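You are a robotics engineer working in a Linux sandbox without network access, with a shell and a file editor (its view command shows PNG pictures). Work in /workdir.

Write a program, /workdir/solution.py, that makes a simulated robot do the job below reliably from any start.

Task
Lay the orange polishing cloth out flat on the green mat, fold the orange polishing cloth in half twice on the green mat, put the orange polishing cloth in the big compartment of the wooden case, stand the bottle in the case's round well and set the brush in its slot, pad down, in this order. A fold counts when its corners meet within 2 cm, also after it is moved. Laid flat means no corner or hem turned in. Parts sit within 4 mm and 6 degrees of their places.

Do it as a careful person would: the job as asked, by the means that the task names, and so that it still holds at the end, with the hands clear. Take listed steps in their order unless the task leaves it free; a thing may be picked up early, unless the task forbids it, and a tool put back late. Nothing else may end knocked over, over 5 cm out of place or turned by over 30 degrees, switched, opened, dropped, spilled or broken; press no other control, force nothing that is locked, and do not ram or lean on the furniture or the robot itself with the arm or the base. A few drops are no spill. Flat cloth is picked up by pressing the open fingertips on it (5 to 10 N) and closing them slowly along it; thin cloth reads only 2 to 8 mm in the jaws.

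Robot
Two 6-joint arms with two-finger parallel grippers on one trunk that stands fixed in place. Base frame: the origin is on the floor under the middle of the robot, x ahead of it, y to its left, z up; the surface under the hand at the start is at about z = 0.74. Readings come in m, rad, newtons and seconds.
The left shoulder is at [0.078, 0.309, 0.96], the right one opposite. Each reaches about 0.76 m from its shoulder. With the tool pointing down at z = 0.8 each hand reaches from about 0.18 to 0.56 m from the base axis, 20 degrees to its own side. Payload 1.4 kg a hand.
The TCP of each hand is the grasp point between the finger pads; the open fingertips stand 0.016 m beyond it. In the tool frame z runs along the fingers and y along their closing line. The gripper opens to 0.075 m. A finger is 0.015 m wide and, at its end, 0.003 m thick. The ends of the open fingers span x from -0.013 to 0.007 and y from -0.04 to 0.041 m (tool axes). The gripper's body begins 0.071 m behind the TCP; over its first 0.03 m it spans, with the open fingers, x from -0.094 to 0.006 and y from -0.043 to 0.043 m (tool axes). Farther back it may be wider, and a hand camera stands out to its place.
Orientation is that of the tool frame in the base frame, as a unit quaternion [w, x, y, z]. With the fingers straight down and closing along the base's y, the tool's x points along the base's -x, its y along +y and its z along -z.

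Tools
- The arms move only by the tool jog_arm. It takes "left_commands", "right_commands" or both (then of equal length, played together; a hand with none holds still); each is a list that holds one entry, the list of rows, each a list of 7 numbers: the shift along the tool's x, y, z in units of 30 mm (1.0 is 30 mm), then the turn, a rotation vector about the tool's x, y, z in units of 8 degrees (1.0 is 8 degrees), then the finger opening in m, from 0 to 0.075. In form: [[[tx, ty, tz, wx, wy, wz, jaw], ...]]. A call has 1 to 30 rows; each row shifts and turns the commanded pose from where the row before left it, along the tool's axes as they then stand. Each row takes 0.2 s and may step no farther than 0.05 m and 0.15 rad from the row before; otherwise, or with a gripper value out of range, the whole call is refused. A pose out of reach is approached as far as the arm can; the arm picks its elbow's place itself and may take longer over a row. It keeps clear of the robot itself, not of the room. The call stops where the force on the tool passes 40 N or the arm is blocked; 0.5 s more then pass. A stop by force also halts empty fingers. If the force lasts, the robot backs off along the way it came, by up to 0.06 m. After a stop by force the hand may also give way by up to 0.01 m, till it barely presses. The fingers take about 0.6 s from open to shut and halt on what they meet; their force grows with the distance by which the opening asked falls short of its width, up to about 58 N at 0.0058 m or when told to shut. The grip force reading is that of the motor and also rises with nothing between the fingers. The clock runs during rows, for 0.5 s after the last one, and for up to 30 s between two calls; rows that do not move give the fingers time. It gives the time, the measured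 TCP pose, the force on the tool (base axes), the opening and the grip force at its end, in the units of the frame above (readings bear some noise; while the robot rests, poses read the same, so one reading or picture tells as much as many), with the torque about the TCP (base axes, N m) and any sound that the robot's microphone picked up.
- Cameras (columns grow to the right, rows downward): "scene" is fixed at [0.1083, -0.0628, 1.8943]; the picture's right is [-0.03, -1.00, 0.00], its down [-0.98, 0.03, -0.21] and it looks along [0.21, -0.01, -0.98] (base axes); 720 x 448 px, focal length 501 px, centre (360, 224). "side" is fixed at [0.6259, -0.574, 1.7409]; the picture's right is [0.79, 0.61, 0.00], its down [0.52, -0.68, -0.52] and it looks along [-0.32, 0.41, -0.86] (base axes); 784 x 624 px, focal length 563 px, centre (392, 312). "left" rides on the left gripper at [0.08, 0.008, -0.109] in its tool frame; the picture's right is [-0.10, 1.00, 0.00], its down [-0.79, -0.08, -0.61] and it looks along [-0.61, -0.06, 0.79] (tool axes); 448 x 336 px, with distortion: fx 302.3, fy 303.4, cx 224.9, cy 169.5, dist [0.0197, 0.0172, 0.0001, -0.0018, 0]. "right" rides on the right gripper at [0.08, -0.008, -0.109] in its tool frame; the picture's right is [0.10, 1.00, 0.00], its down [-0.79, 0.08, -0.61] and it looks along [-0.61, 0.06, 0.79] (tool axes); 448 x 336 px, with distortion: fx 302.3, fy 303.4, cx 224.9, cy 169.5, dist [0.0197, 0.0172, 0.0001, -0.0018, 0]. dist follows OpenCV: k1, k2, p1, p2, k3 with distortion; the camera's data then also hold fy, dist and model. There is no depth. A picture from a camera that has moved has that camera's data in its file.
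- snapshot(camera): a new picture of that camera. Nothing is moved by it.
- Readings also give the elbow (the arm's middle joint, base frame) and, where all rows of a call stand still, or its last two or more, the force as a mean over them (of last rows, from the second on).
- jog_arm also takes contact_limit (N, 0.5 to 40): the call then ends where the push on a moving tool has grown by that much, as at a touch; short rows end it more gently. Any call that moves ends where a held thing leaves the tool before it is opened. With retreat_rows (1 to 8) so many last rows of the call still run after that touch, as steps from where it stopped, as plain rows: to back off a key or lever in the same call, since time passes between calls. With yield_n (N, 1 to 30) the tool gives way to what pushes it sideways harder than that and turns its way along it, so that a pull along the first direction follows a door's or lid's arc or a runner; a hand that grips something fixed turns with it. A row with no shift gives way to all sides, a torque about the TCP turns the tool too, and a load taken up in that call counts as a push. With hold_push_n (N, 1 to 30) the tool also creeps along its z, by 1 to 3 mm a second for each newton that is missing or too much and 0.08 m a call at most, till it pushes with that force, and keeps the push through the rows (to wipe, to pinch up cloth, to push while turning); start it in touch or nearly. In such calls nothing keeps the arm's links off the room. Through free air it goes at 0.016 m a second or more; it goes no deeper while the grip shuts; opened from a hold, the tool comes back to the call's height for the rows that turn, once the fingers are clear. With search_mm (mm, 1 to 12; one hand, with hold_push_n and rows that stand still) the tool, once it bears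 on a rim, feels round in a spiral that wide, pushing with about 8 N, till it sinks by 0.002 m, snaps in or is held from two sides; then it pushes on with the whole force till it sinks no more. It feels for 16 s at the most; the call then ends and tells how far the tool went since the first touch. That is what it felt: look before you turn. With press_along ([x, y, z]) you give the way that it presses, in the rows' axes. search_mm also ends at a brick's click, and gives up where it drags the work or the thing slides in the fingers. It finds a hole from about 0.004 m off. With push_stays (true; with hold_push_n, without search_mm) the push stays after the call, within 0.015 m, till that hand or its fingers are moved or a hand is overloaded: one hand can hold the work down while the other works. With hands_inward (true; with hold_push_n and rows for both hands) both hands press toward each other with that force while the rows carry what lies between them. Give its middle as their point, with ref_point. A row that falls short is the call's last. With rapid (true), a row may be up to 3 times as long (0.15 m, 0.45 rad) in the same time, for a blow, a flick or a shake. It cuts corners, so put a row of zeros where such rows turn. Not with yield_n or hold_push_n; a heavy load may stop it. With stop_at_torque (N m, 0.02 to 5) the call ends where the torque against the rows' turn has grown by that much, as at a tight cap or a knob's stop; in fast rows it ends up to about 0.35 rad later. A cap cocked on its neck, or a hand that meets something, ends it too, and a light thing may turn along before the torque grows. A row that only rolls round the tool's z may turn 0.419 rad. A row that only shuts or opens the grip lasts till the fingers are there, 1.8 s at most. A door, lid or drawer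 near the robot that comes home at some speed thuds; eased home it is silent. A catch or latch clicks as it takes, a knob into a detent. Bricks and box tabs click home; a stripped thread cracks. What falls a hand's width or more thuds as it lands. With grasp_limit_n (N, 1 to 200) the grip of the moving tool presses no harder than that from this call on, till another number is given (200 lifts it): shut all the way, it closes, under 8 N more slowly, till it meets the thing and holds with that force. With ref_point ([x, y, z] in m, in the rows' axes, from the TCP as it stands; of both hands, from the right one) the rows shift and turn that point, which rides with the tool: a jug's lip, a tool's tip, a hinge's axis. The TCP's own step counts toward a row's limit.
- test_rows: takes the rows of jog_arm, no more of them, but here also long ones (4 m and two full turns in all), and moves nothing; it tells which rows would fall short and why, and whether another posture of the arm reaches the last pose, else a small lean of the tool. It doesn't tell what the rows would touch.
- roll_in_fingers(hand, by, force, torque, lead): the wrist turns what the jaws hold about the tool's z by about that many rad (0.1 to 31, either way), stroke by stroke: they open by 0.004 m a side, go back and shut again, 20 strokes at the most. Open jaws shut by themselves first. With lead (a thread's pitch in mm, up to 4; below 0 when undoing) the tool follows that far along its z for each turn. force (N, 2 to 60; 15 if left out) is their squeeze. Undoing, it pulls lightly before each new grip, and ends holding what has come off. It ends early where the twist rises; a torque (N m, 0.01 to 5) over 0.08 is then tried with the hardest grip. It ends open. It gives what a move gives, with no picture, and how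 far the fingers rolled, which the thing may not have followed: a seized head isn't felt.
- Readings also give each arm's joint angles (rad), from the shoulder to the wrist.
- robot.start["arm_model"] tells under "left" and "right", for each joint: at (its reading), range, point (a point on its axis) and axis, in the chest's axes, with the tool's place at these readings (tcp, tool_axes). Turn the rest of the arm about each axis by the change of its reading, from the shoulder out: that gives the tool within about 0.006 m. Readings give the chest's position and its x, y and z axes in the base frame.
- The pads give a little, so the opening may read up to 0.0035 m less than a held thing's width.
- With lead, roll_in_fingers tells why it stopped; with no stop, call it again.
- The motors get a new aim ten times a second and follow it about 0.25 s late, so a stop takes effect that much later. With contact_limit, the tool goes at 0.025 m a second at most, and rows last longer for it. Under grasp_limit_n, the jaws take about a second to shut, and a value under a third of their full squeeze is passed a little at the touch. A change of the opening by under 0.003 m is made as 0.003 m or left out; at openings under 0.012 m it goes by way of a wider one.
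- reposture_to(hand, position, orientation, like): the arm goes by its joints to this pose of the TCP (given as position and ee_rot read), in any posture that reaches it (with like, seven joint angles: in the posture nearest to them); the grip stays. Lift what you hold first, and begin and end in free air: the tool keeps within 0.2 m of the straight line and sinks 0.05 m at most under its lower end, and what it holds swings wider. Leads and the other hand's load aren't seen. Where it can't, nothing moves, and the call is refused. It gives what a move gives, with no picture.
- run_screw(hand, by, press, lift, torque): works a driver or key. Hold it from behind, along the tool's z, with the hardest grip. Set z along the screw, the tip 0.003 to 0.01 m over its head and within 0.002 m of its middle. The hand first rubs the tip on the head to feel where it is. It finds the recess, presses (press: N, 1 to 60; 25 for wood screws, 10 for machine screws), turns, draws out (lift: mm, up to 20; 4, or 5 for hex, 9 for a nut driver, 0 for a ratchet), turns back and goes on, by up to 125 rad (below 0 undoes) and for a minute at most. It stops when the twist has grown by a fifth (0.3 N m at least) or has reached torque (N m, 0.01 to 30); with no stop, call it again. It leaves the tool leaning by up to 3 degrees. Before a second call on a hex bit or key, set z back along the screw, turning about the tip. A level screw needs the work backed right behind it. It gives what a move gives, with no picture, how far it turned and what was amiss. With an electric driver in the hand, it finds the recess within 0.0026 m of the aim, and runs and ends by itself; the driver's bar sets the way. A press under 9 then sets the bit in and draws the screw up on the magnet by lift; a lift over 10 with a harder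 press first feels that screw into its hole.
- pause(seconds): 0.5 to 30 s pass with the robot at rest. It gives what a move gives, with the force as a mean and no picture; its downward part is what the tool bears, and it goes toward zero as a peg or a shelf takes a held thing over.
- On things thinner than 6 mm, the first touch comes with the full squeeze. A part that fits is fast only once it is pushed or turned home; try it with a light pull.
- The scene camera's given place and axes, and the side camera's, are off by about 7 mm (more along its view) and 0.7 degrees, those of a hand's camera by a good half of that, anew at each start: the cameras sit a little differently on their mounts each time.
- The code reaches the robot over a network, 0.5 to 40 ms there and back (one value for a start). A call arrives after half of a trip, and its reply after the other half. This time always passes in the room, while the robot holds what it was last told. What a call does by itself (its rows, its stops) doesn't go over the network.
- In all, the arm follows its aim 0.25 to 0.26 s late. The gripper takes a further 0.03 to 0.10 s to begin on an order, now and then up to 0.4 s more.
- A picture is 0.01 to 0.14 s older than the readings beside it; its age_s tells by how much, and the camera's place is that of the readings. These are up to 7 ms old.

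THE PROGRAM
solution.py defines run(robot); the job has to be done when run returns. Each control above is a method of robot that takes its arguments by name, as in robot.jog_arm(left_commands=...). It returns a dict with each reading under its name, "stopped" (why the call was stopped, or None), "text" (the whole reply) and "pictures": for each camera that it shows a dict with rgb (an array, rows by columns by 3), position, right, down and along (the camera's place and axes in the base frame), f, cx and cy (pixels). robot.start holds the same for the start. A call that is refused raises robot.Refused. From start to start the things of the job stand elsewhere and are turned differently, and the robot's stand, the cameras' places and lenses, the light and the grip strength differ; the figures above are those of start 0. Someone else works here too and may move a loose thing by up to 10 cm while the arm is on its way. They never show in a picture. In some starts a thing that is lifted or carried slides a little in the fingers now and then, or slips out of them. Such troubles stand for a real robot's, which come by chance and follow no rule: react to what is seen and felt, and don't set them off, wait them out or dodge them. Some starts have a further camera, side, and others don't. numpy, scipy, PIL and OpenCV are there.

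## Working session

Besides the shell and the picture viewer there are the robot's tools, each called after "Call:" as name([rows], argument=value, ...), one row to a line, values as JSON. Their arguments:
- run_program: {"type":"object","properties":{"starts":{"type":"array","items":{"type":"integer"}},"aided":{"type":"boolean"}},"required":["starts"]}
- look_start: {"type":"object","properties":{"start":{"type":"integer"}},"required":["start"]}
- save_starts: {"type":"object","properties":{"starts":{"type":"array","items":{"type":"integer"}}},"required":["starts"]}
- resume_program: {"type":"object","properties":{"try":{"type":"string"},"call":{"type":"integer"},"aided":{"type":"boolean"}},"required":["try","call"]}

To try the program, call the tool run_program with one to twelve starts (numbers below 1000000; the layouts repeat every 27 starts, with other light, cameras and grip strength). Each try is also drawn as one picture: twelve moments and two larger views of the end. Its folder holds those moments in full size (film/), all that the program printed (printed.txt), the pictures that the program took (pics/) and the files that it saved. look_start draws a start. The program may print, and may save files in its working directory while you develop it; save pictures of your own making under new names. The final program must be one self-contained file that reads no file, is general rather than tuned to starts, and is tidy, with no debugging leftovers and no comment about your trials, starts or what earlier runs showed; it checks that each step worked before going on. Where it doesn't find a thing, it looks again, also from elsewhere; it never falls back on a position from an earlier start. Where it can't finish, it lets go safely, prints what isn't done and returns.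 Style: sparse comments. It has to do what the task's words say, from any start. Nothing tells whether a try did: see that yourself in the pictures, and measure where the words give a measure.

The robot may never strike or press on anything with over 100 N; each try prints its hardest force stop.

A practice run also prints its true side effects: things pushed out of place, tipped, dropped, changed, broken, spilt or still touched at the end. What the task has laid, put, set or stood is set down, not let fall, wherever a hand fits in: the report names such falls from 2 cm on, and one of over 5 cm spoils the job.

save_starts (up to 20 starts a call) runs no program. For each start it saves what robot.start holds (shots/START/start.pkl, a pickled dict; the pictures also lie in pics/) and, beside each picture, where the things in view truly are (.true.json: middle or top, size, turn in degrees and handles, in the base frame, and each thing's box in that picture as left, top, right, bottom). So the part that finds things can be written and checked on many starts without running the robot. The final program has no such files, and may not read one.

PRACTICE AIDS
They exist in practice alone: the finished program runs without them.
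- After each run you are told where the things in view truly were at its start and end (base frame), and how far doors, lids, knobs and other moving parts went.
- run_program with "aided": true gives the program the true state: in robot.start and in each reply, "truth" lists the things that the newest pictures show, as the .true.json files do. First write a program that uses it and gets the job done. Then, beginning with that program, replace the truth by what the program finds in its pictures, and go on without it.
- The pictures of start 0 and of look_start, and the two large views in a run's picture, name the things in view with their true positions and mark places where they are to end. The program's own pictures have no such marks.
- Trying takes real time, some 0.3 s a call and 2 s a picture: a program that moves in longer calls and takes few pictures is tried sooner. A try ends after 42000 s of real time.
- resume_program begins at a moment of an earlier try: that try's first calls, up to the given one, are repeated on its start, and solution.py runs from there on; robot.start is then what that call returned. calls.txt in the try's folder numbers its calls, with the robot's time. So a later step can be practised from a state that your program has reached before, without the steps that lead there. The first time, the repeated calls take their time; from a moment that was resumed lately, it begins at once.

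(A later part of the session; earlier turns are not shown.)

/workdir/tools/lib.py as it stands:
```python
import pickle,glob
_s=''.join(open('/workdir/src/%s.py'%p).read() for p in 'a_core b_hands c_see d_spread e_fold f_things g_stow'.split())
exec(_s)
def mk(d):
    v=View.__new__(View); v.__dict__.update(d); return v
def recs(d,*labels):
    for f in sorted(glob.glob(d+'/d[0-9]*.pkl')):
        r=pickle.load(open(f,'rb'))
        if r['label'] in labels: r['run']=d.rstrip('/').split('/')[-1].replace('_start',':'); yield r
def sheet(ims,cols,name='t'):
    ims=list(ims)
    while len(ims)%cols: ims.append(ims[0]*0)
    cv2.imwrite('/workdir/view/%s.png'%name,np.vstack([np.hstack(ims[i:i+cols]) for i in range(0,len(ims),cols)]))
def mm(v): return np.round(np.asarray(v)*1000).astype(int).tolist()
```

```bash
cd /workdir && cat src/a_core.py
```

```text
"""Spread, fold and pack the polishing cloth, then stow the bottle and the brush."""
import re
from contextlib import suppress
from itertools import chain, product

import cv2
import numpy as np
from scipy import ndimage as ndi
from scipy.optimize import least_squares
from scipy.spatial import ConvexHull
from scipy.spatial.transform import Rotation

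TABLE = 0.74
MAT_HALF = np.array([0.15, 0.18])
OPEN = 0.075
TIP = 0.016
UP = np.array([0.0, 0.0, 1.0])
DOWN = np.diag([-1.0, 1.0, -1.0])


class Failed(Exception):
    pass


class Setback(Failed):
    """A step went wrong in a way that another try may mend."""


def must(done, what="a move was cut short"):
    if not done:
        raise Setback(what)


# ---------------------------------------------------------------- geometry

def rot(v):
    return cv2.Rodrigues(np.array(v, float))[0]


def rotvec(R):
    return Rotation.from_matrix(R).as_rotvec()


def norm(v):
    return float(np.linalg.norm(v))


def unit(v):
    v = np.asarray(v, float)
    return v / (np.linalg.norm(v, axis=-1, keepdims=True) + 1e-12)


def heading(v):
    return float(np.arctan2(v[1], v[0]))


def way(angle):
    return np.array([np.cos(angle), np.sin(angle)])


def wrap(angle, period=2 * np.pi):
    return (angle + period / 2) % period - period / 2


def at(xy, height=0.0):
    return np.array([xy[0], xy[1], TABLE + height])


def tool(yaw, tilt=0.0, lean=0.0):
    """Fingers down, closing across `yaw`; tilt swings them towards `yaw`, lean to its left."""
    return rot([0, 0, yaw]) @ rot([lean, 0, 0]) @ rot([0, -tilt, 0]) @ DOWN


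def blend(a, b, t):
    return a[0] + (b[0] - a[0]) * t, a[1] @ rot(rotvec(a[1].T @ b[1]) * t)


class View:
    """A picture with the pose of its camera."""

    def __init__(self, pic):
        self.rgb = np.asarray(pic["rgb"])
        self.pos = np.array(pic["position"], float)
        axes = np.array([pic["right"], pic["down"], pic["along"]], float).T
        self.R = Rotation.from_matrix(axes).as_matrix()
        self.K = np.array([[pic["f"], 0, pic["cx"] - 0.5],
                           [0, pic.get("fy", pic["f"]), pic["cy"] - 0.5], [0, 0, 1]], float)
        self.dist = np.array(pic.get("dist", np.zeros(5)), float)
        self.hidden = np.zeros(self.rgb.shape[:2], np.uint8)

    def hide(self, points):
        hull = cv2.convexHull(np.round(self.project(points)).astype(np.int32))
        cv2.fillConvexPoly(self.hidden, hull, 1)
        cv2.polylines(self.hidden, [hull], True, 1, 4)

    def tones(self, pixels):
        tones = chroma(self.rgb, 0.6 * pixels) * np.float32([2, 1.5, 1])
        return np.where(self.hidden[..., None], np.nan, tones)

    def rays(self, uv):
        uv = np.asarray(uv, float).reshape(-1, 1, 2)
        flat = cv2.undistortPoints(uv, self.K, self.dist).reshape(-1, 2)
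        return unit(np.c_[flat, np.ones(len(flat))])

    def hit(self, uv, height=0.0):
        d = self.rays(uv) @ self.R.T
        return self.pos + d * ((TABLE + height - self.pos[2]) / np.minimum(d[:, 2], -1e-3))[:, None]

    def project(self, points):
        c = (np.asarray(points, float) - self.pos) @ self.R
        z = np.maximum(c[..., 2], 1e-3)
        x, y = np.clip(c[..., 0] / z, -3, 3), np.clip(c[..., 1] / z, -3, 3)
        k1, k2, p1, p2, k3 = self.dist
        r2 = np.minimum(x * x + y * y, 1.5)
        gain = 1 + r2 * (k1 + r2 * (k2 + r2 * k3))
        u = x * gain + 2 * p1 * x * y + p2 * (r2 + 2 * x * x)
        v = y * gain + p1 * (r2 + 2 * y * y) + 2 * p2 * x * y
        uv = np.stack([u * self.K[0, 0] + self.K[0, 2], v * self.K[1, 1] + self.K[1, 2]], -1)
        uv[c[..., 2] < 1e-3] = -1e4
        return uv

    def sample(self, image, points, fill=0.0):
        """Values of `image` where these 3-D points (a 2-D array of them) appear."""
        uv = self.project(points).astype(np.float32)
        return cv2.remap(image.astype(np.float32), uv[..., 0], uv[..., 1], cv2.INTER_LINEAR,
                         borderValue=(fill,) * 4)


class Grid:
    """A square raster on the table: rows run along x, columns along y."""

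    def __init__(self, centre, half, step):
        self.step = step
        self.origin = np.array(centre[:2], float) - half
        n = int(round(2 * half / step)) + 1
        self.xy = self.origin + np.stack(np.mgrid[:n, :n], -1) * step

    def points(self, height=0.0):
        return np.dstack([self.xy, np.full(self.xy.shape[:2], TABLE + height)])

    def cell(self, xy):
        return (np.asarray(xy, float)[..., :2] - self.origin) / self.step

    def value(self, image, xy):
        c = self.cell(xy)
        flat = ndi.map_coordinates(image.astype(np.float32), c.reshape(-1, 2).T, order=1)
        return flat.reshape(c.shape[:-1])


# ---------------------------------------------------------------- arms

REST = np.array([0, 0, np.pi / 2, np.pi / 2, np.pi / 2, 0])
LOW = np.array([-2.58, -1.53, 0.50, -1.535, 0.035, -2.059])
HIGH = np.array([2.58, 2.05, 3.05, 1.535, 3.106, 2.059])
WRIST = np.array([-0.044, 0, -0.1663])
FINGERTIPS = np.array([[0.0056, -0.0396, TIP], [0.0056, 0.0396, TIP]])
FINGER = [np.array([(x, y, z) for z, low, high, thick in part for x in (low, high) for y in (0, thick)]) for part in (
    ((TIP, -0.013, 0.007, 0.004), (-0.005, -0.02, 0.008, 0.008)),
    ((-0.005, -0.02, 0.008, 0.008), (-0.07, -0.04, 0.02, 0.03)))]
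SAG = np.radians([0, 0.033, 0.06, 0.22, 0.2, 0])
STIFFNESS = np.array([80, 80, 80, 10, 10, 10])
PLAY = np.radians([0, 0, 0, 0.08, 0.14, 0])
# base shift and tilt, six joint zeros, camera shift and turn, the base's own share of shift and yaw
PRIOR = np.array([0.02, 0.012, 0.003, 0.004, 0.014, 0.012, 0.008, 0.01, 0.05, 0.025, 0.06,
                  0.006, 0.004, 0.007, 0.007, 0.005, 0.005, 0.006, 0.006, 0.012])


class Arm:
    """Kinematics of one arm, as read from the motors and as calibrated against the mat."""

    def __init__(self, side, start):
        self.side = side
        self.sign = s = 1 if side == "left" else -1
        self.base = np.array([0.06, 0.3 * s])
        self.pivots = np.array([[0.06, 0, 0.9191], [0.08, 0, 0.96], [0.08, 0, 1.224], [0.325, 0, 1.284],
                                [0.3645, 0, 1.21], [0.325, 0, 1.1747]]) + [0, 0.3 * s, 0]
        self.axes = np.array([[0, 0, -s], [0, 1, 0], [0, 1, 0], [0, 1, 0], [s, 0, 0], [0, 0, s]], float)
        self.rest_tcp = np.array([0.281, 0.3 * s, 1.0437])
        self.lens = np.array([0.0802, 0.0078, -0.1102] if s > 0 else [0.0792, -0.0067, -0.1089])
        self.lens_axes = rot(np.radians([-28.45, -31.36, 91.71] if s > 0 else [-30.55, -27.72, 81.04]))
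        self.error = np.zeros(len(PRIOR))
        self.jaw = OPEN
        self.holding = 0.0
        self.body = 0.0
        self.astray = False
        self.read(start)
        self.command = self.reading

    def read(self, reply):
        w, x, y, z = reply[self.side + "_ee_rot"]
        self.reading = (np.array(reply[self.side + "_position"], float),
                        Rotation.from_quat([x, y, z, w]).as_matrix())
        self.q = np.array(reply[self.side + "_joint angles"], float)[[0, 1, 3, 4, 5, 6]]
        self.width = reply[self.side + "_grip_width"]
        self.grip = reply[self.side + "_grasp_force"]
        self.force = np.array(reply.get(self.side + "_mean force", reply[self.side + "_wrist_force"]), float)

    def chain(self, q, R=np.eye(3), t=np.zeros(3)):
        pivots, axes = np.zeros((6, 3)), np.zeros((6, 3))
        for i, (o, a) in enumerate(zip(self.pivots, self.axes)):
            pivots[i], axes[i] = R @ o + t, R @ a
            turn = rot(a * (q[i] - REST[i]))
            R, t = R @ turn, t + R @ (o - turn @ o)
        return (R @ self.rest_tcp + t, R @ DOWN), pivots, axes

    def joints(self, pose):
        """Joint angles for a pose, and how far each stays inside its range."""
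        p, R = pose
        w = p + R @ WRIST - [*self.base, 0.96]
        yaw = np.arctan2(w[1], w[0])
        M = rot([0, 0, -yaw]) @ R @ DOWN
        pitch, swing = np.arctan2(M[0, 2], M[2, 2]), np.arcsin(np.clip(-M[1, 2], -1, 1))
        roll = np.arctan2(M[1, 0], M[1, 1])
        r, z = np.hypot(w[0], w[1]) - 0.02 + 0.074 * np.sin(pitch), w[2] + 0.074 * np.cos(pitch)
        upper, fore = 0.264, np.hypot(0.245, 0.06)
        c = (r * r + z * z - upper ** 2 - fore ** 2) / (2 * upper * fore)
        bend = np.arccos(np.clip(c, -1, 1))
        shoulder = np.arctan2(r, z) - np.arctan2(fore * np.sin(bend), upper + fore * np.cos(bend))
        elbow = bend - np.arctan2(0.245, 0.06)
        s = self.sign
        q = np.array([-s * yaw, shoulder, elbow, pitch - shoulder - elbow, s * swing, s * roll]) + REST
        slack = q - LOW
        slack[2] = 1.07 * (0.966 - c)
        return q, np.minimum(slack, HIGH - q)

    def true_chain(self, q):
        (p, R), o, a = self.chain(q)
        wrist = p + R @ WRIST
        masses = np.array([1.2, 1.0, 0.45, 0.4, 0.35, 0.75])
        centres = np.array([(o[1] + o[2]) / 2, (o[2] + o[3]) / 2, o[3], (o[3] + wrist) / 2, wrist,
                            p + R @ [-0.035, 0, -0.09]])
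        load = np.zeros(6)
        for i, first in ((1, 0), (2, 1), (3, 3), (4, 4)):
            arm = masses[first:] @ (centres[first:] - o[i])
            load[i] = 9.81 * (a[i, 1] * arm[0] - a[i, 0] * arm[1])
        e = self.error
        # Of the base's error, less shows as the elbow straightens; the mat's share of it stays.
        own, tilt = np.array([e[6:9] @ [-0.084, 0.18, 0.24] + e[17], e[18], e[2]]), np.array([e[3], e[4], 0])
        lever, slip = np.cross(a[2], o[3] - o[2]), own + np.cross(tilt, o[3] - o[0])
        shown = (1 + (slip @ (o[3] - o[1]) / (0.155 * abs(lever @ (o[3] - o[1])) + 1e-5)) ** 20) ** -0.05
        R = rot(shown * tilt - (1 - shown) * e[19] * UP)
        q = q + e[5:11] + SAG * load + PLAY * np.tanh(load / 0.1)
        return self.chain(q, R, e[:3] - (1 - shown) * own + o[0] - R @ o[0])

    def true(self, pose):
        """Where the tool really is when the motors read `pose`."""
        q = self.joints(pose)[0]
        (p0, R0), (p1, R1) = self.chain(q)[0], self.true_chain(q)[0]
        return p1 + pose[0] - p0, R1 @ rot(rotvec(R0.T @ pose[1]))

    def nominal(self, pose):
        guess = pose
        for _ in range(6):
            p, R = self.true(guess)
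            guess = guess[0] + pose[0] - p, rot(rotvec(pose[1] @ R.T @ guess[1]))
            if norm(pose[0] - p) < 0.0005:
                break
        return guess

    def margin(self, pose):
        rough = self.joints(pose)[1].min()
        return self.joints(self.nominal(pose))[1].min() if -0.2 < rough < 0.35 else rough

    @property
    def pose(self):
        return self.true(self.reading)

    @property
    def aim(self):
        return self.true(self.command)

    def pressing(self, pose, newtons, point=(0, 0, TIP)):
        """The command under which this point of the tool at `pose` bears straight down with this force."""
        q = self.joints(self.nominal(pose))[0]
        (p, R), o, a = self.chain(q)
        return self.chain(q - newtons * np.cross(a, p + R @ point - o)[:, 2] / STIFFNESS)[0]

    def bearing(self, xy):
        return heading(np.asarray(xy)[:2] - self.base)

    def camera(self, pose):
        e = self.error
        return pose[0] + pose[1] @ (self.lens + e[11:14]), pose[1] @ self.lens_axes @ rot(e[14:17])

    def place(self, view):
        """Gives a hand picture the true pose of its camera."""
        if not hasattr(view, "reading"):
            R = view.R @ self.lens_axes.T
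            view.reading = (view.pos - R @ self.lens, R)
        view.tool = self.true(view.reading)
        view.pos, view.R = self.camera(view.tool)
        return view

    def slopes(self, view):
        """The twist of the camera for a change of each part of the error."""
        q, error, twists = self.joints(view.reading)[0], self.error, []
        p0, R0 = self.camera(self.true_chain(q)[0])
        for self.error in error + 1e-4 * np.eye(len(error)):
            p, R = self.camera(self.true_chain(q)[0])
            twists.append([*(p - p0), *(R @ R0.T)[[2, 0, 1], [1, 2, 0]]])
        self.error = error
        return np.array(twists).T / 1e-4

    def calibrate(self, views, mat):
        edges = [(v, v.rays(uv)) for v in views for uv in [mat_edge(v)] if len(uv) > 10]
        tips = find_fingertips(views)
        if len(edges) < 4:
            return False
        loose = np.linalg.inv(np.diag(np.repeat([0.0004, 0.0012], 3) ** 2))
        for k in range(18):
            H, g = np.diag(1 / PRIOR ** 2), -self.error / PRIOR ** 2
            misses = []
            for view, rays in edges:
                self.place(view)
                r, J = mat.misfit(view.pos, view.R, rays)
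                misses.append(np.abs(r))
                T = self.slopes(view)
                Jw = J / (1.44 * (1 + (r / max(1.0, 40 * 0.75 ** k)) ** 2))[:, None]
                keep = T.T @ loose @ np.linalg.inv(loose + J.T @ Jw)
                H += keep @ J.T @ Jw @ T
                g -= keep @ Jw.T @ r
            for tip, ray in zip(FINGERTIPS, tips):
                axes = self.lens_axes @ rot(self.error[14:17])
                c = axes.T @ (tip - self.lens - self.error[11:14])
                P = np.array([[1, 0, -c[0] / c[2]], [0, 1, -c[1] / c[2]]]) / c[2] / 0.0018
                J = np.zeros((2, len(PRIOR)))
                J[:, 11:14], J[:, 14:17] = -P @ axes.T, P @ np.cross(np.eye(3), c)
                r = (c[:2] / c[2] - ray[:2] / ray[2]) / 0.0018
                w = 1 / (1 + (norm(r) / max(4.0, 100 * 0.5 ** k)) ** 2)
                H += w * J.T @ J
                g -= w * J.T @ r
            self.error = self.error + np.linalg.solve(H, g) * min(1, 4 * 0.82 ** k)
        for view in views:
            self.place(view)
        self.fit = np.median(np.concatenate(misses))
        return self.fit < 0.8


def find_fingertips(views):
    light = np.median([v.rgb.astype(np.float32).sum(2) for v in views], 0)
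    found = []
    for left in (90, 250):
        patch = light[85:190, left:left + 110]
        dark = cv2.resize(patch, None, fx=4, fy=4) < np.percentile(patch, [3, 60]).mean()
        v, u = np.nonzero(largest(dark))
        top = v < v.min() + 6
        found.append([(u[top].mean() + 0.5) / 4 - 0.5 + left, v.min() / 4 + 84.5])
    return views[0].rays(found)


def largest(mask):
    labels, count = ndi.label(mask)
    return labels == np.argmax(np.bincount(labels[mask])) if count else mask


# ---------------------------------------------------------------- the mat

def greenness(rgb, blur=0.8):
    im = cv2.GaussianBlur(rgb.astype(np.float32), (0, 0), blur)
    light = im.sum(2) + 10
    green = (im[..., 1] - im[..., 0]) / light
    return green, light, (green > 0.03) & (im[..., 1] > im[..., 2]) & (light > 120)


def chroma(rgb, blur=0.7):
    """Redness, yellowness and brightness, all as logarithms."""
    log = np.log(cv2.GaussianBlur(rgb.astype(np.float32), (0, 0), blur) + 4)
    return np.dstack([log[..., 0] - log[..., 1], log[..., 1] - log[..., 2], log[..., 0]])


def mat_edge(view):
    """Sub-pixel points where the mat meets the bare table."""
    green, light, mask = greenness(view.rgb)
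    mask = cv2.morphologyEx(mask.astype(np.uint8), cv2.MORPH_OPEN, np.ones((3, 3), np.uint8))
    steps = np.arange(-5, 5.01, 0.5)
    found = [np.zeros((0, 2))]
    for c in cv2.findContours(mask, cv2.RETR_EXTERNAL, cv2.CHAIN_APPROX_NONE)[0]:
        if cv2.contourArea(c) < 300:
            continue
        c = c[:, 0].astype(float)
        t = unit(np.roll(c, -4, 0) - np.roll(c, 4, 0))
        out = np.c_[-t[:, 1], t[:, 0]]
        P = c[:, None] + out[:, None] * steps[:, None]
        G, L = (ndi.map_coordinates(a, [P[..., 1], P[..., 0]], order=1) for a in (green, light))
        good = (G[:, 0] > 0.05) & (G[:, -1] < -0.04) & (G[:, -1] > -0.19) & (L.min(1) > 0.65 * L[:, 0])
        D = G * L
        f = (D - D[:, -1:]) / (D[:, :1] - D[:, -1:] + 1e-6)
        i, n = np.maximum(np.argmax(f < 0.5, 1), 1), np.arange(len(c))
        k = steps[i - 1] + 0.5 * (f[n, i - 1] - 0.5) / (f[n, i - 1] - f[n, i] + 1e-6)
        found.append((c + out * k[:, None])[good][::3])
    return np.vstack(found)


class Mat:
    """The mat is the common reference of all cameras and both arms."""

    def __init__(self, centre, yaw):
        self.centre, self.yaw = np.array(centre, float), yaw
        self.R = rot([0, 0, yaw])

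    def point(self, x, y):
        return self.centre + self.R[:2, :2] @ [x, y]

    def local(self, xy):
        return (np.asarray(xy)[..., :2] - self.centre) @ self.R[:2, :2]

    def misfit(self, pos, R, rays):
        """Miss of each ray from the nearest edge, in pixels, and its slope by a twist of the camera."""
        d = rays @ R.T
        P = pos + d * ((TABLE - pos[2]) / np.minimum(d[:, 2], -1e-3))[:, None]
        local = self.local(P)
        over = np.abs(local) - MAT_HALF
        axis, n = np.argmax(over, 1), np.arange(len(P))
        out, along = self.R.T[axis] * np.sign(local[n, axis])[:, None], self.R.T[1 - axis]
        m = np.cross(P - out * over[n, axis][:, None] - pos, along)
        far = np.linalg.norm(m, axis=1, keepdims=True)
        scale = 302 * np.sign((m * out).sum(1))[:, None]
        return (m * d * scale / far).sum(1), np.c_[np.cross(d, along), np.cross(d, m)] * scale / far

    def table_colour(self, views):
        grid = Grid(self.centre, 0.3, 0.004)
        over = (np.abs(self.local(grid.xy)) - MAT_HALF).max(-1)
        ring = (over > 0.015) & (over < 0.08) & (self.local(grid.xy)[..., 0] > -0.1)
        seen = np.vstack([v.sample(chroma(v.rgb), grid.points(), np.nan)[ring] for v in views])
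        seen = seen[np.isfinite(seen[:, 0])]
        return np.median(seen[(seen[:, 0] > 0.08) & (seen[:, 0] < 0.42) & (seen[:, 2] > 4.3)], 0)

    def table_edge(self, views):
        """The x of the table's near edge: where the colour of the bare strip before the mat ends."""
        xs = -MAT_HALF[0] - np.arange(0.012, 0.12, 0.001)
        points = np.array([[at(self.point(x, y)) for y in np.arange(-0.25, 0.2, 0.005)] for x in xs])
        found = []
        for view in views:
            tones = view.sample(chroma(view.rgb), points)
            bare = np.abs(tones[0] - self.table_colour([view])).sum(-1) < 0.5
            found += list(xs[np.argmax(np.abs(tones - tones[0]).sum(-1) > 0.45, 0)][bare])
        return float(np.median(found))

    def align(self, view):
        """Corrects the pose of a fixed camera."""
        rays = view.rays(mat_edge(view))
        if len(rays) < 30:
            return
        pos, R, x = view.pos, view.R, np.zeros(6)
        sigma = np.repeat([0.012, 0.012], 3)
        for k in range(10):
            r, J = self.misfit(pos + x[:3], rot(x[3:]) @ R, rays)
            Jw = J / (0.3 * (1 + (r / max(0.4, 10 * 0.5 ** k)) ** 2))[:, None]
            x -= np.linalg.solve(J.T @ Jw + np.diag(1 / sigma ** 2), Jw.T @ r + x / sigma ** 2)
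        view.pos, view.R = pos + x[:3], rot(x[3:]) @ R


def find_mat(views):
    fits = []
    for view in views:
        grid = Grid([0.5, 0.0], 0.6, 0.004)
        seen = largest(ndi.binary_opening(view.sample(greenness(view.rgb)[2], grid.points()) > 0.5))
        if seen.sum() * grid.step ** 2 < 0.5 * 4 * MAT_HALF.prod():
            continue
        centre, size, angle = cv2.minAreaRect(grid.xy[seen].astype(np.float32))
        if np.abs(np.sort(size) - 2 * MAT_HALF).max() < 0.025:
            yaw = np.radians(angle) + (np.pi / 2 if size[0] > size[1] else 0)
            fits.append([*centre, wrap(yaw, np.pi)])
    if fits:
        x, y, yaw = np.mean(fits, 0)
        return Mat([x, y], yaw)
    return None


# ---------------------------------------------------------------- motion

class Rig:
    """Both arms and all cameras, in the frame that the mat defines."""

    def __init__(self, robot):
        self.robot = robot
        self.left, self.right = self.arms = [Arm(side, robot.start) for side in ("left", "right")]
        self.fixed = {name: None for name in ("scene", "side") if name in robot.start["pictures"]}
        self.mat = self.edge = self.case = None
        self.wood = {}
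        self.obstacles = []
        self.curl = 0.003

    def other(self, arm):
        return self.left if arm is self.right else self.right

    def read(self, reply):
        for arm in self.arms:
            arm.read(reply)
        for arm in self.arms:
            if arm.holding and arm.width < arm.holding:
                arm.holding = 0.0
                raise Setback("the %s hand lost its hold" % arm.side)

    def jog(self, steps, **options):
        """Plays the first steps in one call; returns how many are behind it, and why it ended early if it did."""
        rows, done, after = {arm: [] for arm in steps[0]}, 0, []
        while done < len(steps) and len(after) < 30:
            parts = 1
            for arm, ((p, R), _) in steps[done].items():
                p0, R0 = arm.command
                length = max(norm(p - p0) / 0.048, norm(rotvec(R0.T @ R)) / 0.145)
                parts = max(parts, np.ceil(length / (3 if options.get("rapid") else 1)))
            for arm, (pose, arm.jaw) in steps[done].items():
                (p0, R0), (p, R) = arm.command, blend(arm.command, pose, 1 / parts)
                row = np.r_[R0.T @ (p - p0) / 0.03, np.degrees(rotvec(R0.T @ R)) / 8]
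                rows[arm].append([*np.where(np.abs(row) < 1e-6, 0, row).tolist(), float(arm.jaw)])
                arm.command = p, R
            done += parts == 1
            after.append((done, {arm: arm.command for arm in rows}))
        reply = self.robot.jog_arm(**{arm.side + "_commands": [rows[arm]] for arm in rows}, **options)
        halt = reply["stopped"] or "".join(re.findall(r".*out of reach.*", reply["text"]))
        if halt:
            row = re.search(r"row (\d+)", halt)
            done, poses = after[min(int(row.group(1)), len(after)) - 1 if row else -1]
            for arm in rows:
                arm.read(reply)
                arm.command = arm.reading if reply["stopped"] or arm.side + " hand" in halt else poses[arm]
                arm.astray = True
        self.read(reply)
        return done, halt

    def send(self, plan, **options):
        """Plays lists of (nominal pose, jaw); returns whether all of it was carried out, or very nearly."""
        steps = [{arm: own[min(i, len(own) - 1)] for arm, own in plan.items()}
                 for i in range(max(len(own) for own in plan.values()))]
        halts = 0
        while steps:
            done, halt = self.jog(steps, **options)
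            if halt:
                halts += 1
                short = [float(metres) for metres in re.findall(r"short by ([\d.]+) m", halt)]
                if halts > 6 or "left the tool" not in halt and max(short, default=1) > 0.02:
                    return False
                done = done if short else max(done - 1, 0)
            steps = steps[done:]
        return True

    def move(self, goals, speed=0.2, jaw=None, rest=0, **options):
        """Takes each arm through its list of true poses, all in step, on straight lines."""
        goals = {arm: [poses] if isinstance(poses, tuple) else poses for arm, poses in goals.items()}
        plan = {arm: [] for arm in goals}
        last = {arm: arm.aim for arm in goals}
        for i in range(max(len(poses) for poses in goals.values())):
            ends = {arm: poses[min(i, len(poses) - 1)] for arm, poses in goals.items()}
            count = max(max(norm(ends[a][0] - last[a][0]) / (0.2 * min(speed, 0.21)),
                            norm(rotvec(last[a][1].T @ ends[a][1])) / min(0.125, speed)) for a in goals)
            count = max(1, int(np.ceil(count)))
            for arm in goals:
                width = arm.jaw if jaw is None else jaw
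                plan[arm] += [(arm.nominal(blend(last[arm], ends[arm], (k + 1) / count)), width)
                              for k in range(count)]
            last = ends
        for steps in plan.values():
            steps += steps[-1:] * rest
        return self.send(plan, **options)

    def swing(self, goals, jaw=None, rest=1):
        """Like move, but through free air by the joints, so that no pose on the way is out of reach."""
        spans = {arm: (arm.joints(arm.command)[0], arm.joints(arm.nominal(pose))[0]) for arm, pose in goals.items()}
        count = 1
        for arm, (q0, q1) in spans.items():
            poses = [arm.chain(q0 + (q1 - q0) * t)[0] for t in np.linspace(0, 1, 9)]
            for (p0, R0), (p1, R1) in zip(poses, poses[1:]):
                count = max(count, int(np.ceil(8 * max(norm(p1 - p0) / 0.045, norm(rotvec(R0.T @ R1)) / 0.14))))
        plan = {}
        for arm, (q0, q1) in spans.items():
            q1 = np.clip(q1, LOW + 0.02, HIGH - 0.02)
            plan[arm] = [(arm.chain(q0 + (q1 - q0) * min(k + 1, count) / count)[0], arm.jaw if jaw is None else jaw)
                         for k in range(count + rest)]
        return self.send(plan)

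    def grip(self, arms, jaw, rows=1, **options):
        return self.send({arm: [(arm.command, arm.jaw + (jaw - arm.jaw) * (k + 1) / rows) for k in range(rows)]
                          for arm in arms}, **options)

    def look(self, camera):
        name = camera.side if isinstance(camera, Arm) else camera
        view = View(self.robot.snapshot(camera=name)["pictures"][name])
        view.wood = self.wood.get(name)
        if isinstance(camera, Arm):
            camera.place(view)
            view.hidden[262:, 70:] = 1
            for side, part in product((1, -1), FINGER):
                view.hide(view.tool[0] + ((part + [0, camera.width / 2, 0]) * [1, side, 1]) @ view.tool[1].T)
        elif self.fixed[name] is not None:
            view.pos, view.R = self.fixed[name]
        return view

    def overview(self):
        return [self.look(name) for name in self.fixed]

    def home(self, arm, aside=0.52):
        return np.r_[arm.base + 0.242 * way(aside * arm.sign), 0.98], tool((aside - 0.07) * arm.sign, 0.1)

    def park(self, *arms):
        """A halted call leaves the commanded pose in doubt; at home it is set anew."""
        arms = arms or self.arms
        if self.swing({arm: self.home(arm) for arm in arms}):
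            for arm in (arm for arm in arms if arm.astray):
                x, y, z, w = Rotation.from_matrix(arm.command[1]).as_quat()
                with suppress(self.robot.Refused):
                    self.read(self.robot.reposture_to(hand=arm.side, position=arm.command[0].tolist(),
                                                      orientation=[w, x, y, z], like=np.insert(arm.q, 2, 0).tolist()))
                    arm.astray = False

    def survey_poses(self, arm, count):
        """Well spread poses from which the hand camera sees the edges of the mat."""
        options = []
        for yaw, tilt, lean, far in product(np.linspace(-1.2, 1.2, 9), np.linspace(-0.4, 0.5, 6),
                                            (-0.35, 0, 0.35), (0.33, 0.40, 0.47)):
            R = tool(arm.bearing(self.mat.centre) + yaw, tilt, lean)
            sight = R @ unit([-0.4, 0, 0.9])
            p = at(self.mat.centre) - far * sight - R @ arm.lens
            q, slack = arm.joints((p, R))
            if slack.min() > 0.1 and sight[2] < -0.6 and p[2] > 0.9 and p[0] > 0.24 and p[1] * arm.sign > -0.14:
                options.append((q * [2, 1.5, 1.5, 1, 1.5, 0.7], (p, R)))
        chosen = [min(options, key=lambda o: o[0][5])]
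        while len(chosen) < count:
            chosen.append(max(options, key=lambda o: min(norm(o[0] - c[0]) for c in chosen)))
        poses = [pose for _, pose in sorted(chosen, key=lambda o: o[0][5])]
        yaw = -arm.sign * arm.bearing(self.mat.centre)
        first, last = (arm.chain([yaw + 0.35 * s, 0.93, 0.63, 1.44, np.pi / 2 + 0.3 * s, 1.25 * s])[0] for s in (-1, 1))
        return [first, *poses, last]

    def calibrate(self):
        self.park()
        for aside in (0.75, 1.0, None):
            views = self.overview()
            self.mat = find_mat(views)
            if self.mat:
                break
            must(aside, "the mat is not to be seen")
            self.swing({arm: self.home(arm, aside) for arm in self.arms})
        for name, view in zip(self.fixed, views):
            self.mat.align(view)
            self.fixed[name] = view.pos, view.R
            self.wood[name] = self.mat.table_colour([view])
        self.edge = self.mat.table_edge(views)
        for arm in self.arms:
            views = []
            for count in (8, 13):
                for pose in self.survey_poses(arm, count):
                    self.swing({arm: pose})
                    views.append(self.look(arm))
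                if arm.calibrate(views, self.mat):
                    break
            else:
                raise Failed("the %s hand's camera does not agree with the mat" % arm.side)
            self.wood[arm.side] = self.mat.table_colour(views)
            self.park(arm)
```

```bash
cd /workdir && cat src/x_book.py | head -60; grep -l "book\|flip" src/exp*.py | tr '\n' ' '; sed -n 29,36p runs/195_start28/log.txt | cut -c1-220; sed -n 33,34p runs/195_start35/log.txt | cut -c1-200
```

```text
TRY = (0.55, 0.02), (0.42, 0.04)
QUARTER, LEAN, NEAR = 0.0625, 0.75, 0.016


def both(rig, what, cams=None):
    for cam in cams or ('scene', 'side'):
        if not isinstance(cam, str) or cam in rig.fixed: shot(rig, cam, 'f')
    say(rig, what + ' ' + spreadof(rig))


def book(rig, shape):
    mat, places = rig.mat, {}
    corners = shape.box()[0]
    hems = {side: (corners[1, side] + corners[-1, side]) / 2 for side in (1, -1)}
    centre, across = (hems[1] + hems[-1]) / 2, unit(hems[1] - hems[-1])
    yaw = heading(across) - np.pi / 2
    centre = (rim(shape, centre, across) + rim(shape, centre, -across)) / 2
    for arm in rig.arms:
        xy = centre + arm.sign * (QUARTER + 0.003) * across
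        R = tool(yaw - arm.sign * np.pi / 2, 0.47)
        must(R is not None, 'reach')
        places[arm] = xy, R
    print('apart', apart({a: tipped(xy, 0, R) for a, (xy, R) in places.items()}))
    must(rig.swing({a: tipped(xy + a.sign * 0.04 * across, 0.07, R) for a, (xy, R) in places.items()}, jaw=G1))
    if not (pinch(rig, places, G1, P1, ease=E1) and halved(rig, places)):
        iron(rig, places)
        raise Setback("the pinch missed the middle")

    def pose(arm, xy, height, course, half, shut, lean, roll=0.0, tilt=0.0):
        Rc = rot([0, 0, course]) @ rot([-roll, 0, 0])
        p = at(xy, height) + Rc @ [0, arm.sign * half, 0] - at([0, 0])
        return tipped(p[:2], p[2], Rc @ tool(arm.sign * (shut - np.pi / 2), 0.47, -arm.sign * lean))

    def go(*path, **options):
        must(rig.move({arm: [pose(arm, *w) for w in path] for arm in rig.arms}, **options))

    half = between(rig) / 2
    go((centre, 0.06, yaw, half, 0, 0), (centre, 0.14, yaw, half, 0, 0), speed=0.1)
    x = np.clip(mat.local([0.42, 0])[0], -0.1, 0.07)
    start, spot, end = (mat.point(x, y - mat.centre[1]) for y in (-0.18, -0.02, 0.0))
    for lean, near in TRY:
        go((spot, 0.14, mat.yaw, half, 0, 0), speed=0.12)
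        go(*[(spot, 0.15, mat.yaw, np.hypot(near / 2 * np.sin(a), half * np.cos(a)), a, np.interp(a, (0, 0.6, 1.2, 1.57), (0, 0.2, 0.42, lean))) for a in (0.3, 0.6, 0.9, 1.2, 1.4, 1.57)], speed=0.12, rest=2)
        both(rig, 'close %s %d' % ((lean, near), mm(apart({a: a.pose for a in rig.arms}))), ('scene', 'side', rig.left))
    def lay(*path, **options):
        go(*[(start + t * (end - start), h, mat.yaw, g / 2, 1.57, l, r) for t, h, g, l, r in path], **options)
    lay((0, 0.15, near, lean, 0), (0, 0.125, near, lean, 0), (0.3, 0.1, 0.025, 0.5, 0.2), (0.55, 0.07, 0.02, 0.58, 0.4), speed=0.1); both(rig, 'half', ('side', rig.right))
    lay((0.8, 0.035, 0.016, 0.6, 0.3), (1, 0.018, 0.016, 0.6, 0.25), speed=0.1, rest=1); both(rig, 'down', ('side', rig.right))
    left, right = rig.arms
    unclasp(rig, [left], 0.012)
    lead(rig, left, end, mat.yaw, 0.47, [(0.035, 0.03, -0.85), (0.06, 0.07, -0.7)], speed=0.08)
    rig.park(left)
    lead(rig, right, end, mat.yaw, 0.47, [(0.007, 0.016, -0.5)], speed=0.1, rest=1)
    unclasp(rig, [right], 0.02)
    lead(rig, right, end, mat.yaw, 0.47, [(0.045, 0.02, -0.4), (0.055, 0.07, 0)], speed=0.08)
    rig.park()
    shape = survey(rig); say(rig, 'SQUARE %s' % spreadof(rig))
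    keep(rig, 'f', [inspect(rig, rig.right, at(shape.centre), 0.14)]); rig.park()
src/exp31.py src/exp63.py src/exp73.py src/exp74.py [147 205s] pinched open 0.81 top 42 [[-120,168,1],[90,159,1],[88,-94,5],[-119,-85,1]] w [17, 17]
   ! 152 left hand out of reach, approached as far as the arm can: row 1 (row 1: the arm can't take that pose from this posture; short by 0.005 m and 0.0 rad)
   ! 153 left hand out of reach, approached as far as the arm can: row 1 (row 1: the arm can't take that pose from this posture; short by 0.017 m and 0.0 rad)
   ! 154 left hand out of reach, approached as far as the arm can: row 1 (row 1: the arm can't take that pose from this posture; short by 0.023 m and 0.017 rad)
  setback fold_once a move was cut short
[161 224s] fold_once [68, 6, 70] open 0.51 top 17 [[-130,163,1],[-125,149,1],[-108,-99,1],[-119,-92,1]] w [250, 250]
   spread 263/263 extents [123, 262] yaw -0.00
   unmoved 661
   unmoved 587
  setback fold_twice the cloth has been moved
```

```bash
cd /workdir && cat tools/fp.py; cat src/c_see.py
```

```text
import sys; sys.path.insert(0,'/workdir/tools')
from lib import *
import os
# fp.py labels cols W run:lo:hi ... : hand pictures and plan views with the true corners
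labs,cols,W=sys.argv[1].split(','),int(sys.argv[2]),int(sys.argv[3]); Hh=W*3//4; ims=[]
C=[(255,0,0),(255,255,255),(0,0,0),(255,0,255)]
for a in sys.argv[4:]:
    d,*rg=a.split(':'); lo,hi=map(int,rg) if rg else (0,9999)
    for dd in sorted(glob.glob('/workdir/runs/%s'%d)):
      for r in recs(dd,*labs):
        if not lo<=r['n']<=hi: continue
        vs=[mk(v) for v in r['views']]
        if vs[0].rgb.shape[0]==336:
            im=cv2.resize(vs[0].rgb,(W,Hh),interpolation=cv2.INTER_AREA if W<448 else cv2.INTER_CUBIC); P=vs[0].project(r['own'])*W/448
        else:
            c=np.array(r['truth']['orange polishing cloth']['centre']); v=min(vs,key=lambda v:norm(c-v.pos)/v.K[0,0])
            k=W/(float(os.environ.get('S',0.3))*v.K[0,0]/norm(c-v.pos)); u=v.project(c[None])[0]
            M=np.array([[k,0,W/2-k*u[0]],[0,k,Hh/2-k*u[1]]]); im=cv2.warpAffine(v.rgb,M,(W,Hh),flags=cv2.INTER_CUBIC); P=v.project(r['own'])@M[:,:2].T+M[:,2]
        im=im[...,::-1].copy()
        for p,c in zip(P,C): cv2.circle(im,tuple(int(x) for x in np.clip(p,-999,999)),2,c,-1)
        cv2.putText(im,'%s %d'%(r['run'],r['n']),(3,12),0,0.4,(255,255,255),1); ims.append(im)
      while len(ims)%int(os.environ.get('G',cols)): ims.append(ims[0]*0)
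sheet(ims,cols)


# ---------------------------------------------------------------- seeing the cloth

SIDE = 0.25
FLAT, STRIP, SQUARE = (SIDE, SIDE), (SIDE / 2, SIDE), (SIDE / 2, SIDE / 2)


def grow(mask, size):
    return cv2.dilate(mask.astype(np.uint8), np.ones((size, size), np.uint8)) > 0


def cloth_pixels(view, dimmest=-1.2):
    """Masks of the cloth and of the bare table or mat; everything else hides the table."""
    red, yellow, light = np.moveaxis(chroma(view.rgb) - view.wood, -1, 0)
    cloth = (red > 0.09 + 0.3 * np.maximum(yellow, 0)) & (light > dimmest)
    mat = red < -0.42
    border = grow(cloth, 5) & grow(mat, 5)
    cloth |= border & (red > -0.1) & (yellow > -0.25) & ~grow(~cloth & ~border & (np.abs(red) < 0.1), 3)
    bare = (mat | border | (np.abs(red - 0.3 * yellow) < 0.1) & (yellow > -0.17) & (light > -1.1)) & ~cloth
    return cloth & (view.hidden == 0), bare & (view.hidden == 0)


class Corner:
    """A bend of the outline, with straight lines fitted to both its sides."""

    def __init__(self, shape, index):
        ring, step = shape.ring, shape.spacing
        self.index = index
        self.sides, self.lengths, lines, rough, known = [], [], [], [], []
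        for sense in (1, -1):
            run = (index + sense * np.arange(int(0.27 / step))) % len(ring)
            near = slice(int(0.007 / step), int(0.034 / step))
            mean, along = fit_line(ring[run[near]])
            lines.append((mean, along))
            rough.append(np.std(cross(along, ring[run[near]] - mean)))
            known.append(shape.sure[run[:near.stop]].mean())
            length = 0.034
            while length < 0.26 and shape.sure[run[int(length / step)]]:
                points = ring[run[near.start:int((length + 0.008) / step)]]
                mean, along = fit_line(points)
                if np.abs(cross(along, points - mean)).max() > 0.002 + 0.015 * length:
                    break
                length += 0.008
            self.sides.append(lines[-1][1])
            self.lengths.append(length)
        (p, u), (q, v) = lines
        self.angle = np.arccos(np.clip(u @ v, -1, 1))
        self.xy = p + u * cross(q - p, v) / cross(u, v) if abs(cross(u, v)) > 0.3 else ring[index]
        self.inward = unit(u + v)
        self.blunt = np.linalg.norm(ring - self.xy, axis=1).min()
        self.rough, self.known = max(rough), min(known)
        self.cost = ((self.angle - np.pi / 2) / 0.17) ** 2 + (self.blunt / (0.001 + shape.grain)) ** 2
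        self.cost += (self.rough / 0.0007) ** 2 + 10 * (1 - self.known) + sum(0.03 / n for n in self.lengths)


def cross(a, b):
    return a[..., 0] * b[..., 1] - a[..., 1] * b[..., 0]


def fit_line(points):
    mean = points.mean(0)
    along = np.linalg.svd(points - mean, full_matrices=False)[2][0]
    return mean, along * np.sign(along @ (points[-1] - points[0]) + 1e-12)


class Shape:
    """The cloth's outline on the table, as these views show it."""

    def __init__(self, views, grid, hidden=(), height=0.001, dimmest=-1.2):
        self.grid, points = grid, grid.points(height)
        seen, free = [], []
        for view in views:
            cloth, bare = cloth_pixels(view, dimmest)
            seen.append(view.sample(cv2.GaussianBlur(cloth.astype(np.float32), (0, 0), 0.6), points))
            free.append(view.sample(cv2.GaussianBlur(bare.astype(np.float32), (0, 0), 0.6), points))
        self.grain = min(norm(v.pos - points[len(points) // 2, len(points) // 2]) / v.K[0, 0] for v in views)
        self.bare = np.max(free, 0) > 0.5
        mask = (np.max(seen, 0) > 0.5) & ~self.bare
        for centre, half, _ in hidden:
            mask &= (np.abs(grid.xy - centre) > half).any(-1)
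        self.mask = ndi.binary_fill_holes(largest(ndi.binary_opening(mask, iterations=1)))
        self.area = self.mask.sum() * grid.step ** 2
        self.corners = []
        if self.area < 0.001:
            return
        self.centre = grid.xy[self.mask].mean(0)
        ring = cv2.findContours(self.mask.astype(np.uint8), cv2.RETR_EXTERNAL, cv2.CHAIN_APPROX_NONE)[0][0][:, 0, ::-1]
        ring = ndi.gaussian_filter1d(grid.origin + ring * grid.step, 1.0, axis=0, mode="wrap")
        run = np.r_[0, np.cumsum(np.linalg.norm(np.roll(ring, -1, 0) - ring, axis=1))]
        self.spacing = 0.001
        even = np.arange(0, run[-1], self.spacing)
        ring = np.stack([np.interp(even, run, np.r_[c, c[0]]) for c in ring.T], 1)
        self.ring = ring = ring if cross(ring, np.roll(ring, -1, 0)).sum() > 0 else ring[::-1]
        along = unit(np.roll(ring, -8, 0) - np.roll(ring, 8, 0))
        self.inward = np.c_[-along[:, 1], along[:, 0]]
        self.sure = grid.value(self.bare, ring - self.inward * (0.002 + 1.5 * self.grain)) > 0.5
        ahead, behind = unit(np.roll(ring, -18, 0) - ring), unit(ring - np.roll(ring, 18, 0))
        bend = np.arctan2(cross(behind, ahead), (behind * ahead).sum(1))
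        peaks = np.nonzero((bend > 0.6) & (bend == ndi.maximum_filter1d(bend, 25, mode="wrap")))[0]
        self.corners = sorted((Corner(self, i) for i in peaks), key=lambda c: c.cost)

    def depth(self):
        """How far each place lies inside the outline."""
        return (ndi.distance_transform_edt(self.mask) - ndi.distance_transform_edt(~self.mask)) * self.grid.step

    def deepest(self, among=True):
        return self.grid.xy.reshape(-1, 2)[np.argmax(self.depth() * among)]

    def box(self):
        """The four outermost points, by their signs along x and y, and how far the outline strays from their sides."""
        yaw = wrap(np.radians(cv2.minAreaRect(self.ring.astype(np.float32))[2]), np.pi / 2)
        keys = (1, 1), (-1, 1), (-1, -1), (1, -1)
        points = np.array([self.ring[np.argmax(self.ring @ way(yaw + heading(key)))] for key in keys])
        outside = cross(self.ring[:, None] - points, unit(np.roll(points, -1, 0) - points)).max(1)
        return dict(zip(keys, points)), np.abs(outside).max()

    def misfit(self, size, curl=0.0):
        """The pose of the rectangle of this size that fits best, and the outline's greatest distance from it.
        Corners that curl up look short, so they get this allowance."""
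        centre, half = self.centre, np.array(size) / 2
        yaw = wrap(np.radians(cv2.minAreaRect(self.ring.astype(np.float32))[2]), np.pi / 2)
        for _ in range(4):
            axes = rot([0, 0, yaw])[:2, :2]
            local = (self.ring - centre) @ axes
            over = np.abs(local) - half
            out = axes.T[np.argmax(over, 1)] * np.sign(local[np.arange(len(local)), np.argmax(over, 1)])[:, None]
            step = np.linalg.lstsq(np.c_[out, cross(self.ring - centre, out)], over.max(1), rcond=None)[0]
            centre, yaw = centre + step[:2], yaw + step[2]
        blunt = [np.linalg.norm(local - half * key, axis=1).min() - self.grain for key in product((-1, 1), repeat=2)]
        stray = np.abs(over.max(1)) - curl * (over.min(1) > -0.03)
        return centre, yaw, max(stray.max(), max(blunt) - curl)

    def fits(self, size, within):
        return self.area > 0.7 * size[0] * size[1] and self.misfit(size)[2] < within
```

```bash
cd /workdir && G=1 python3 tools/fp.py f,bay 5 380 195_start2:164:172 195_start2:199:210 195_start12:164:172 195_start12:199:210 195_start30:199:208 195_start30:235:250 195_start47:295:303 195_start47:330:340
```

```text
(no output)
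```

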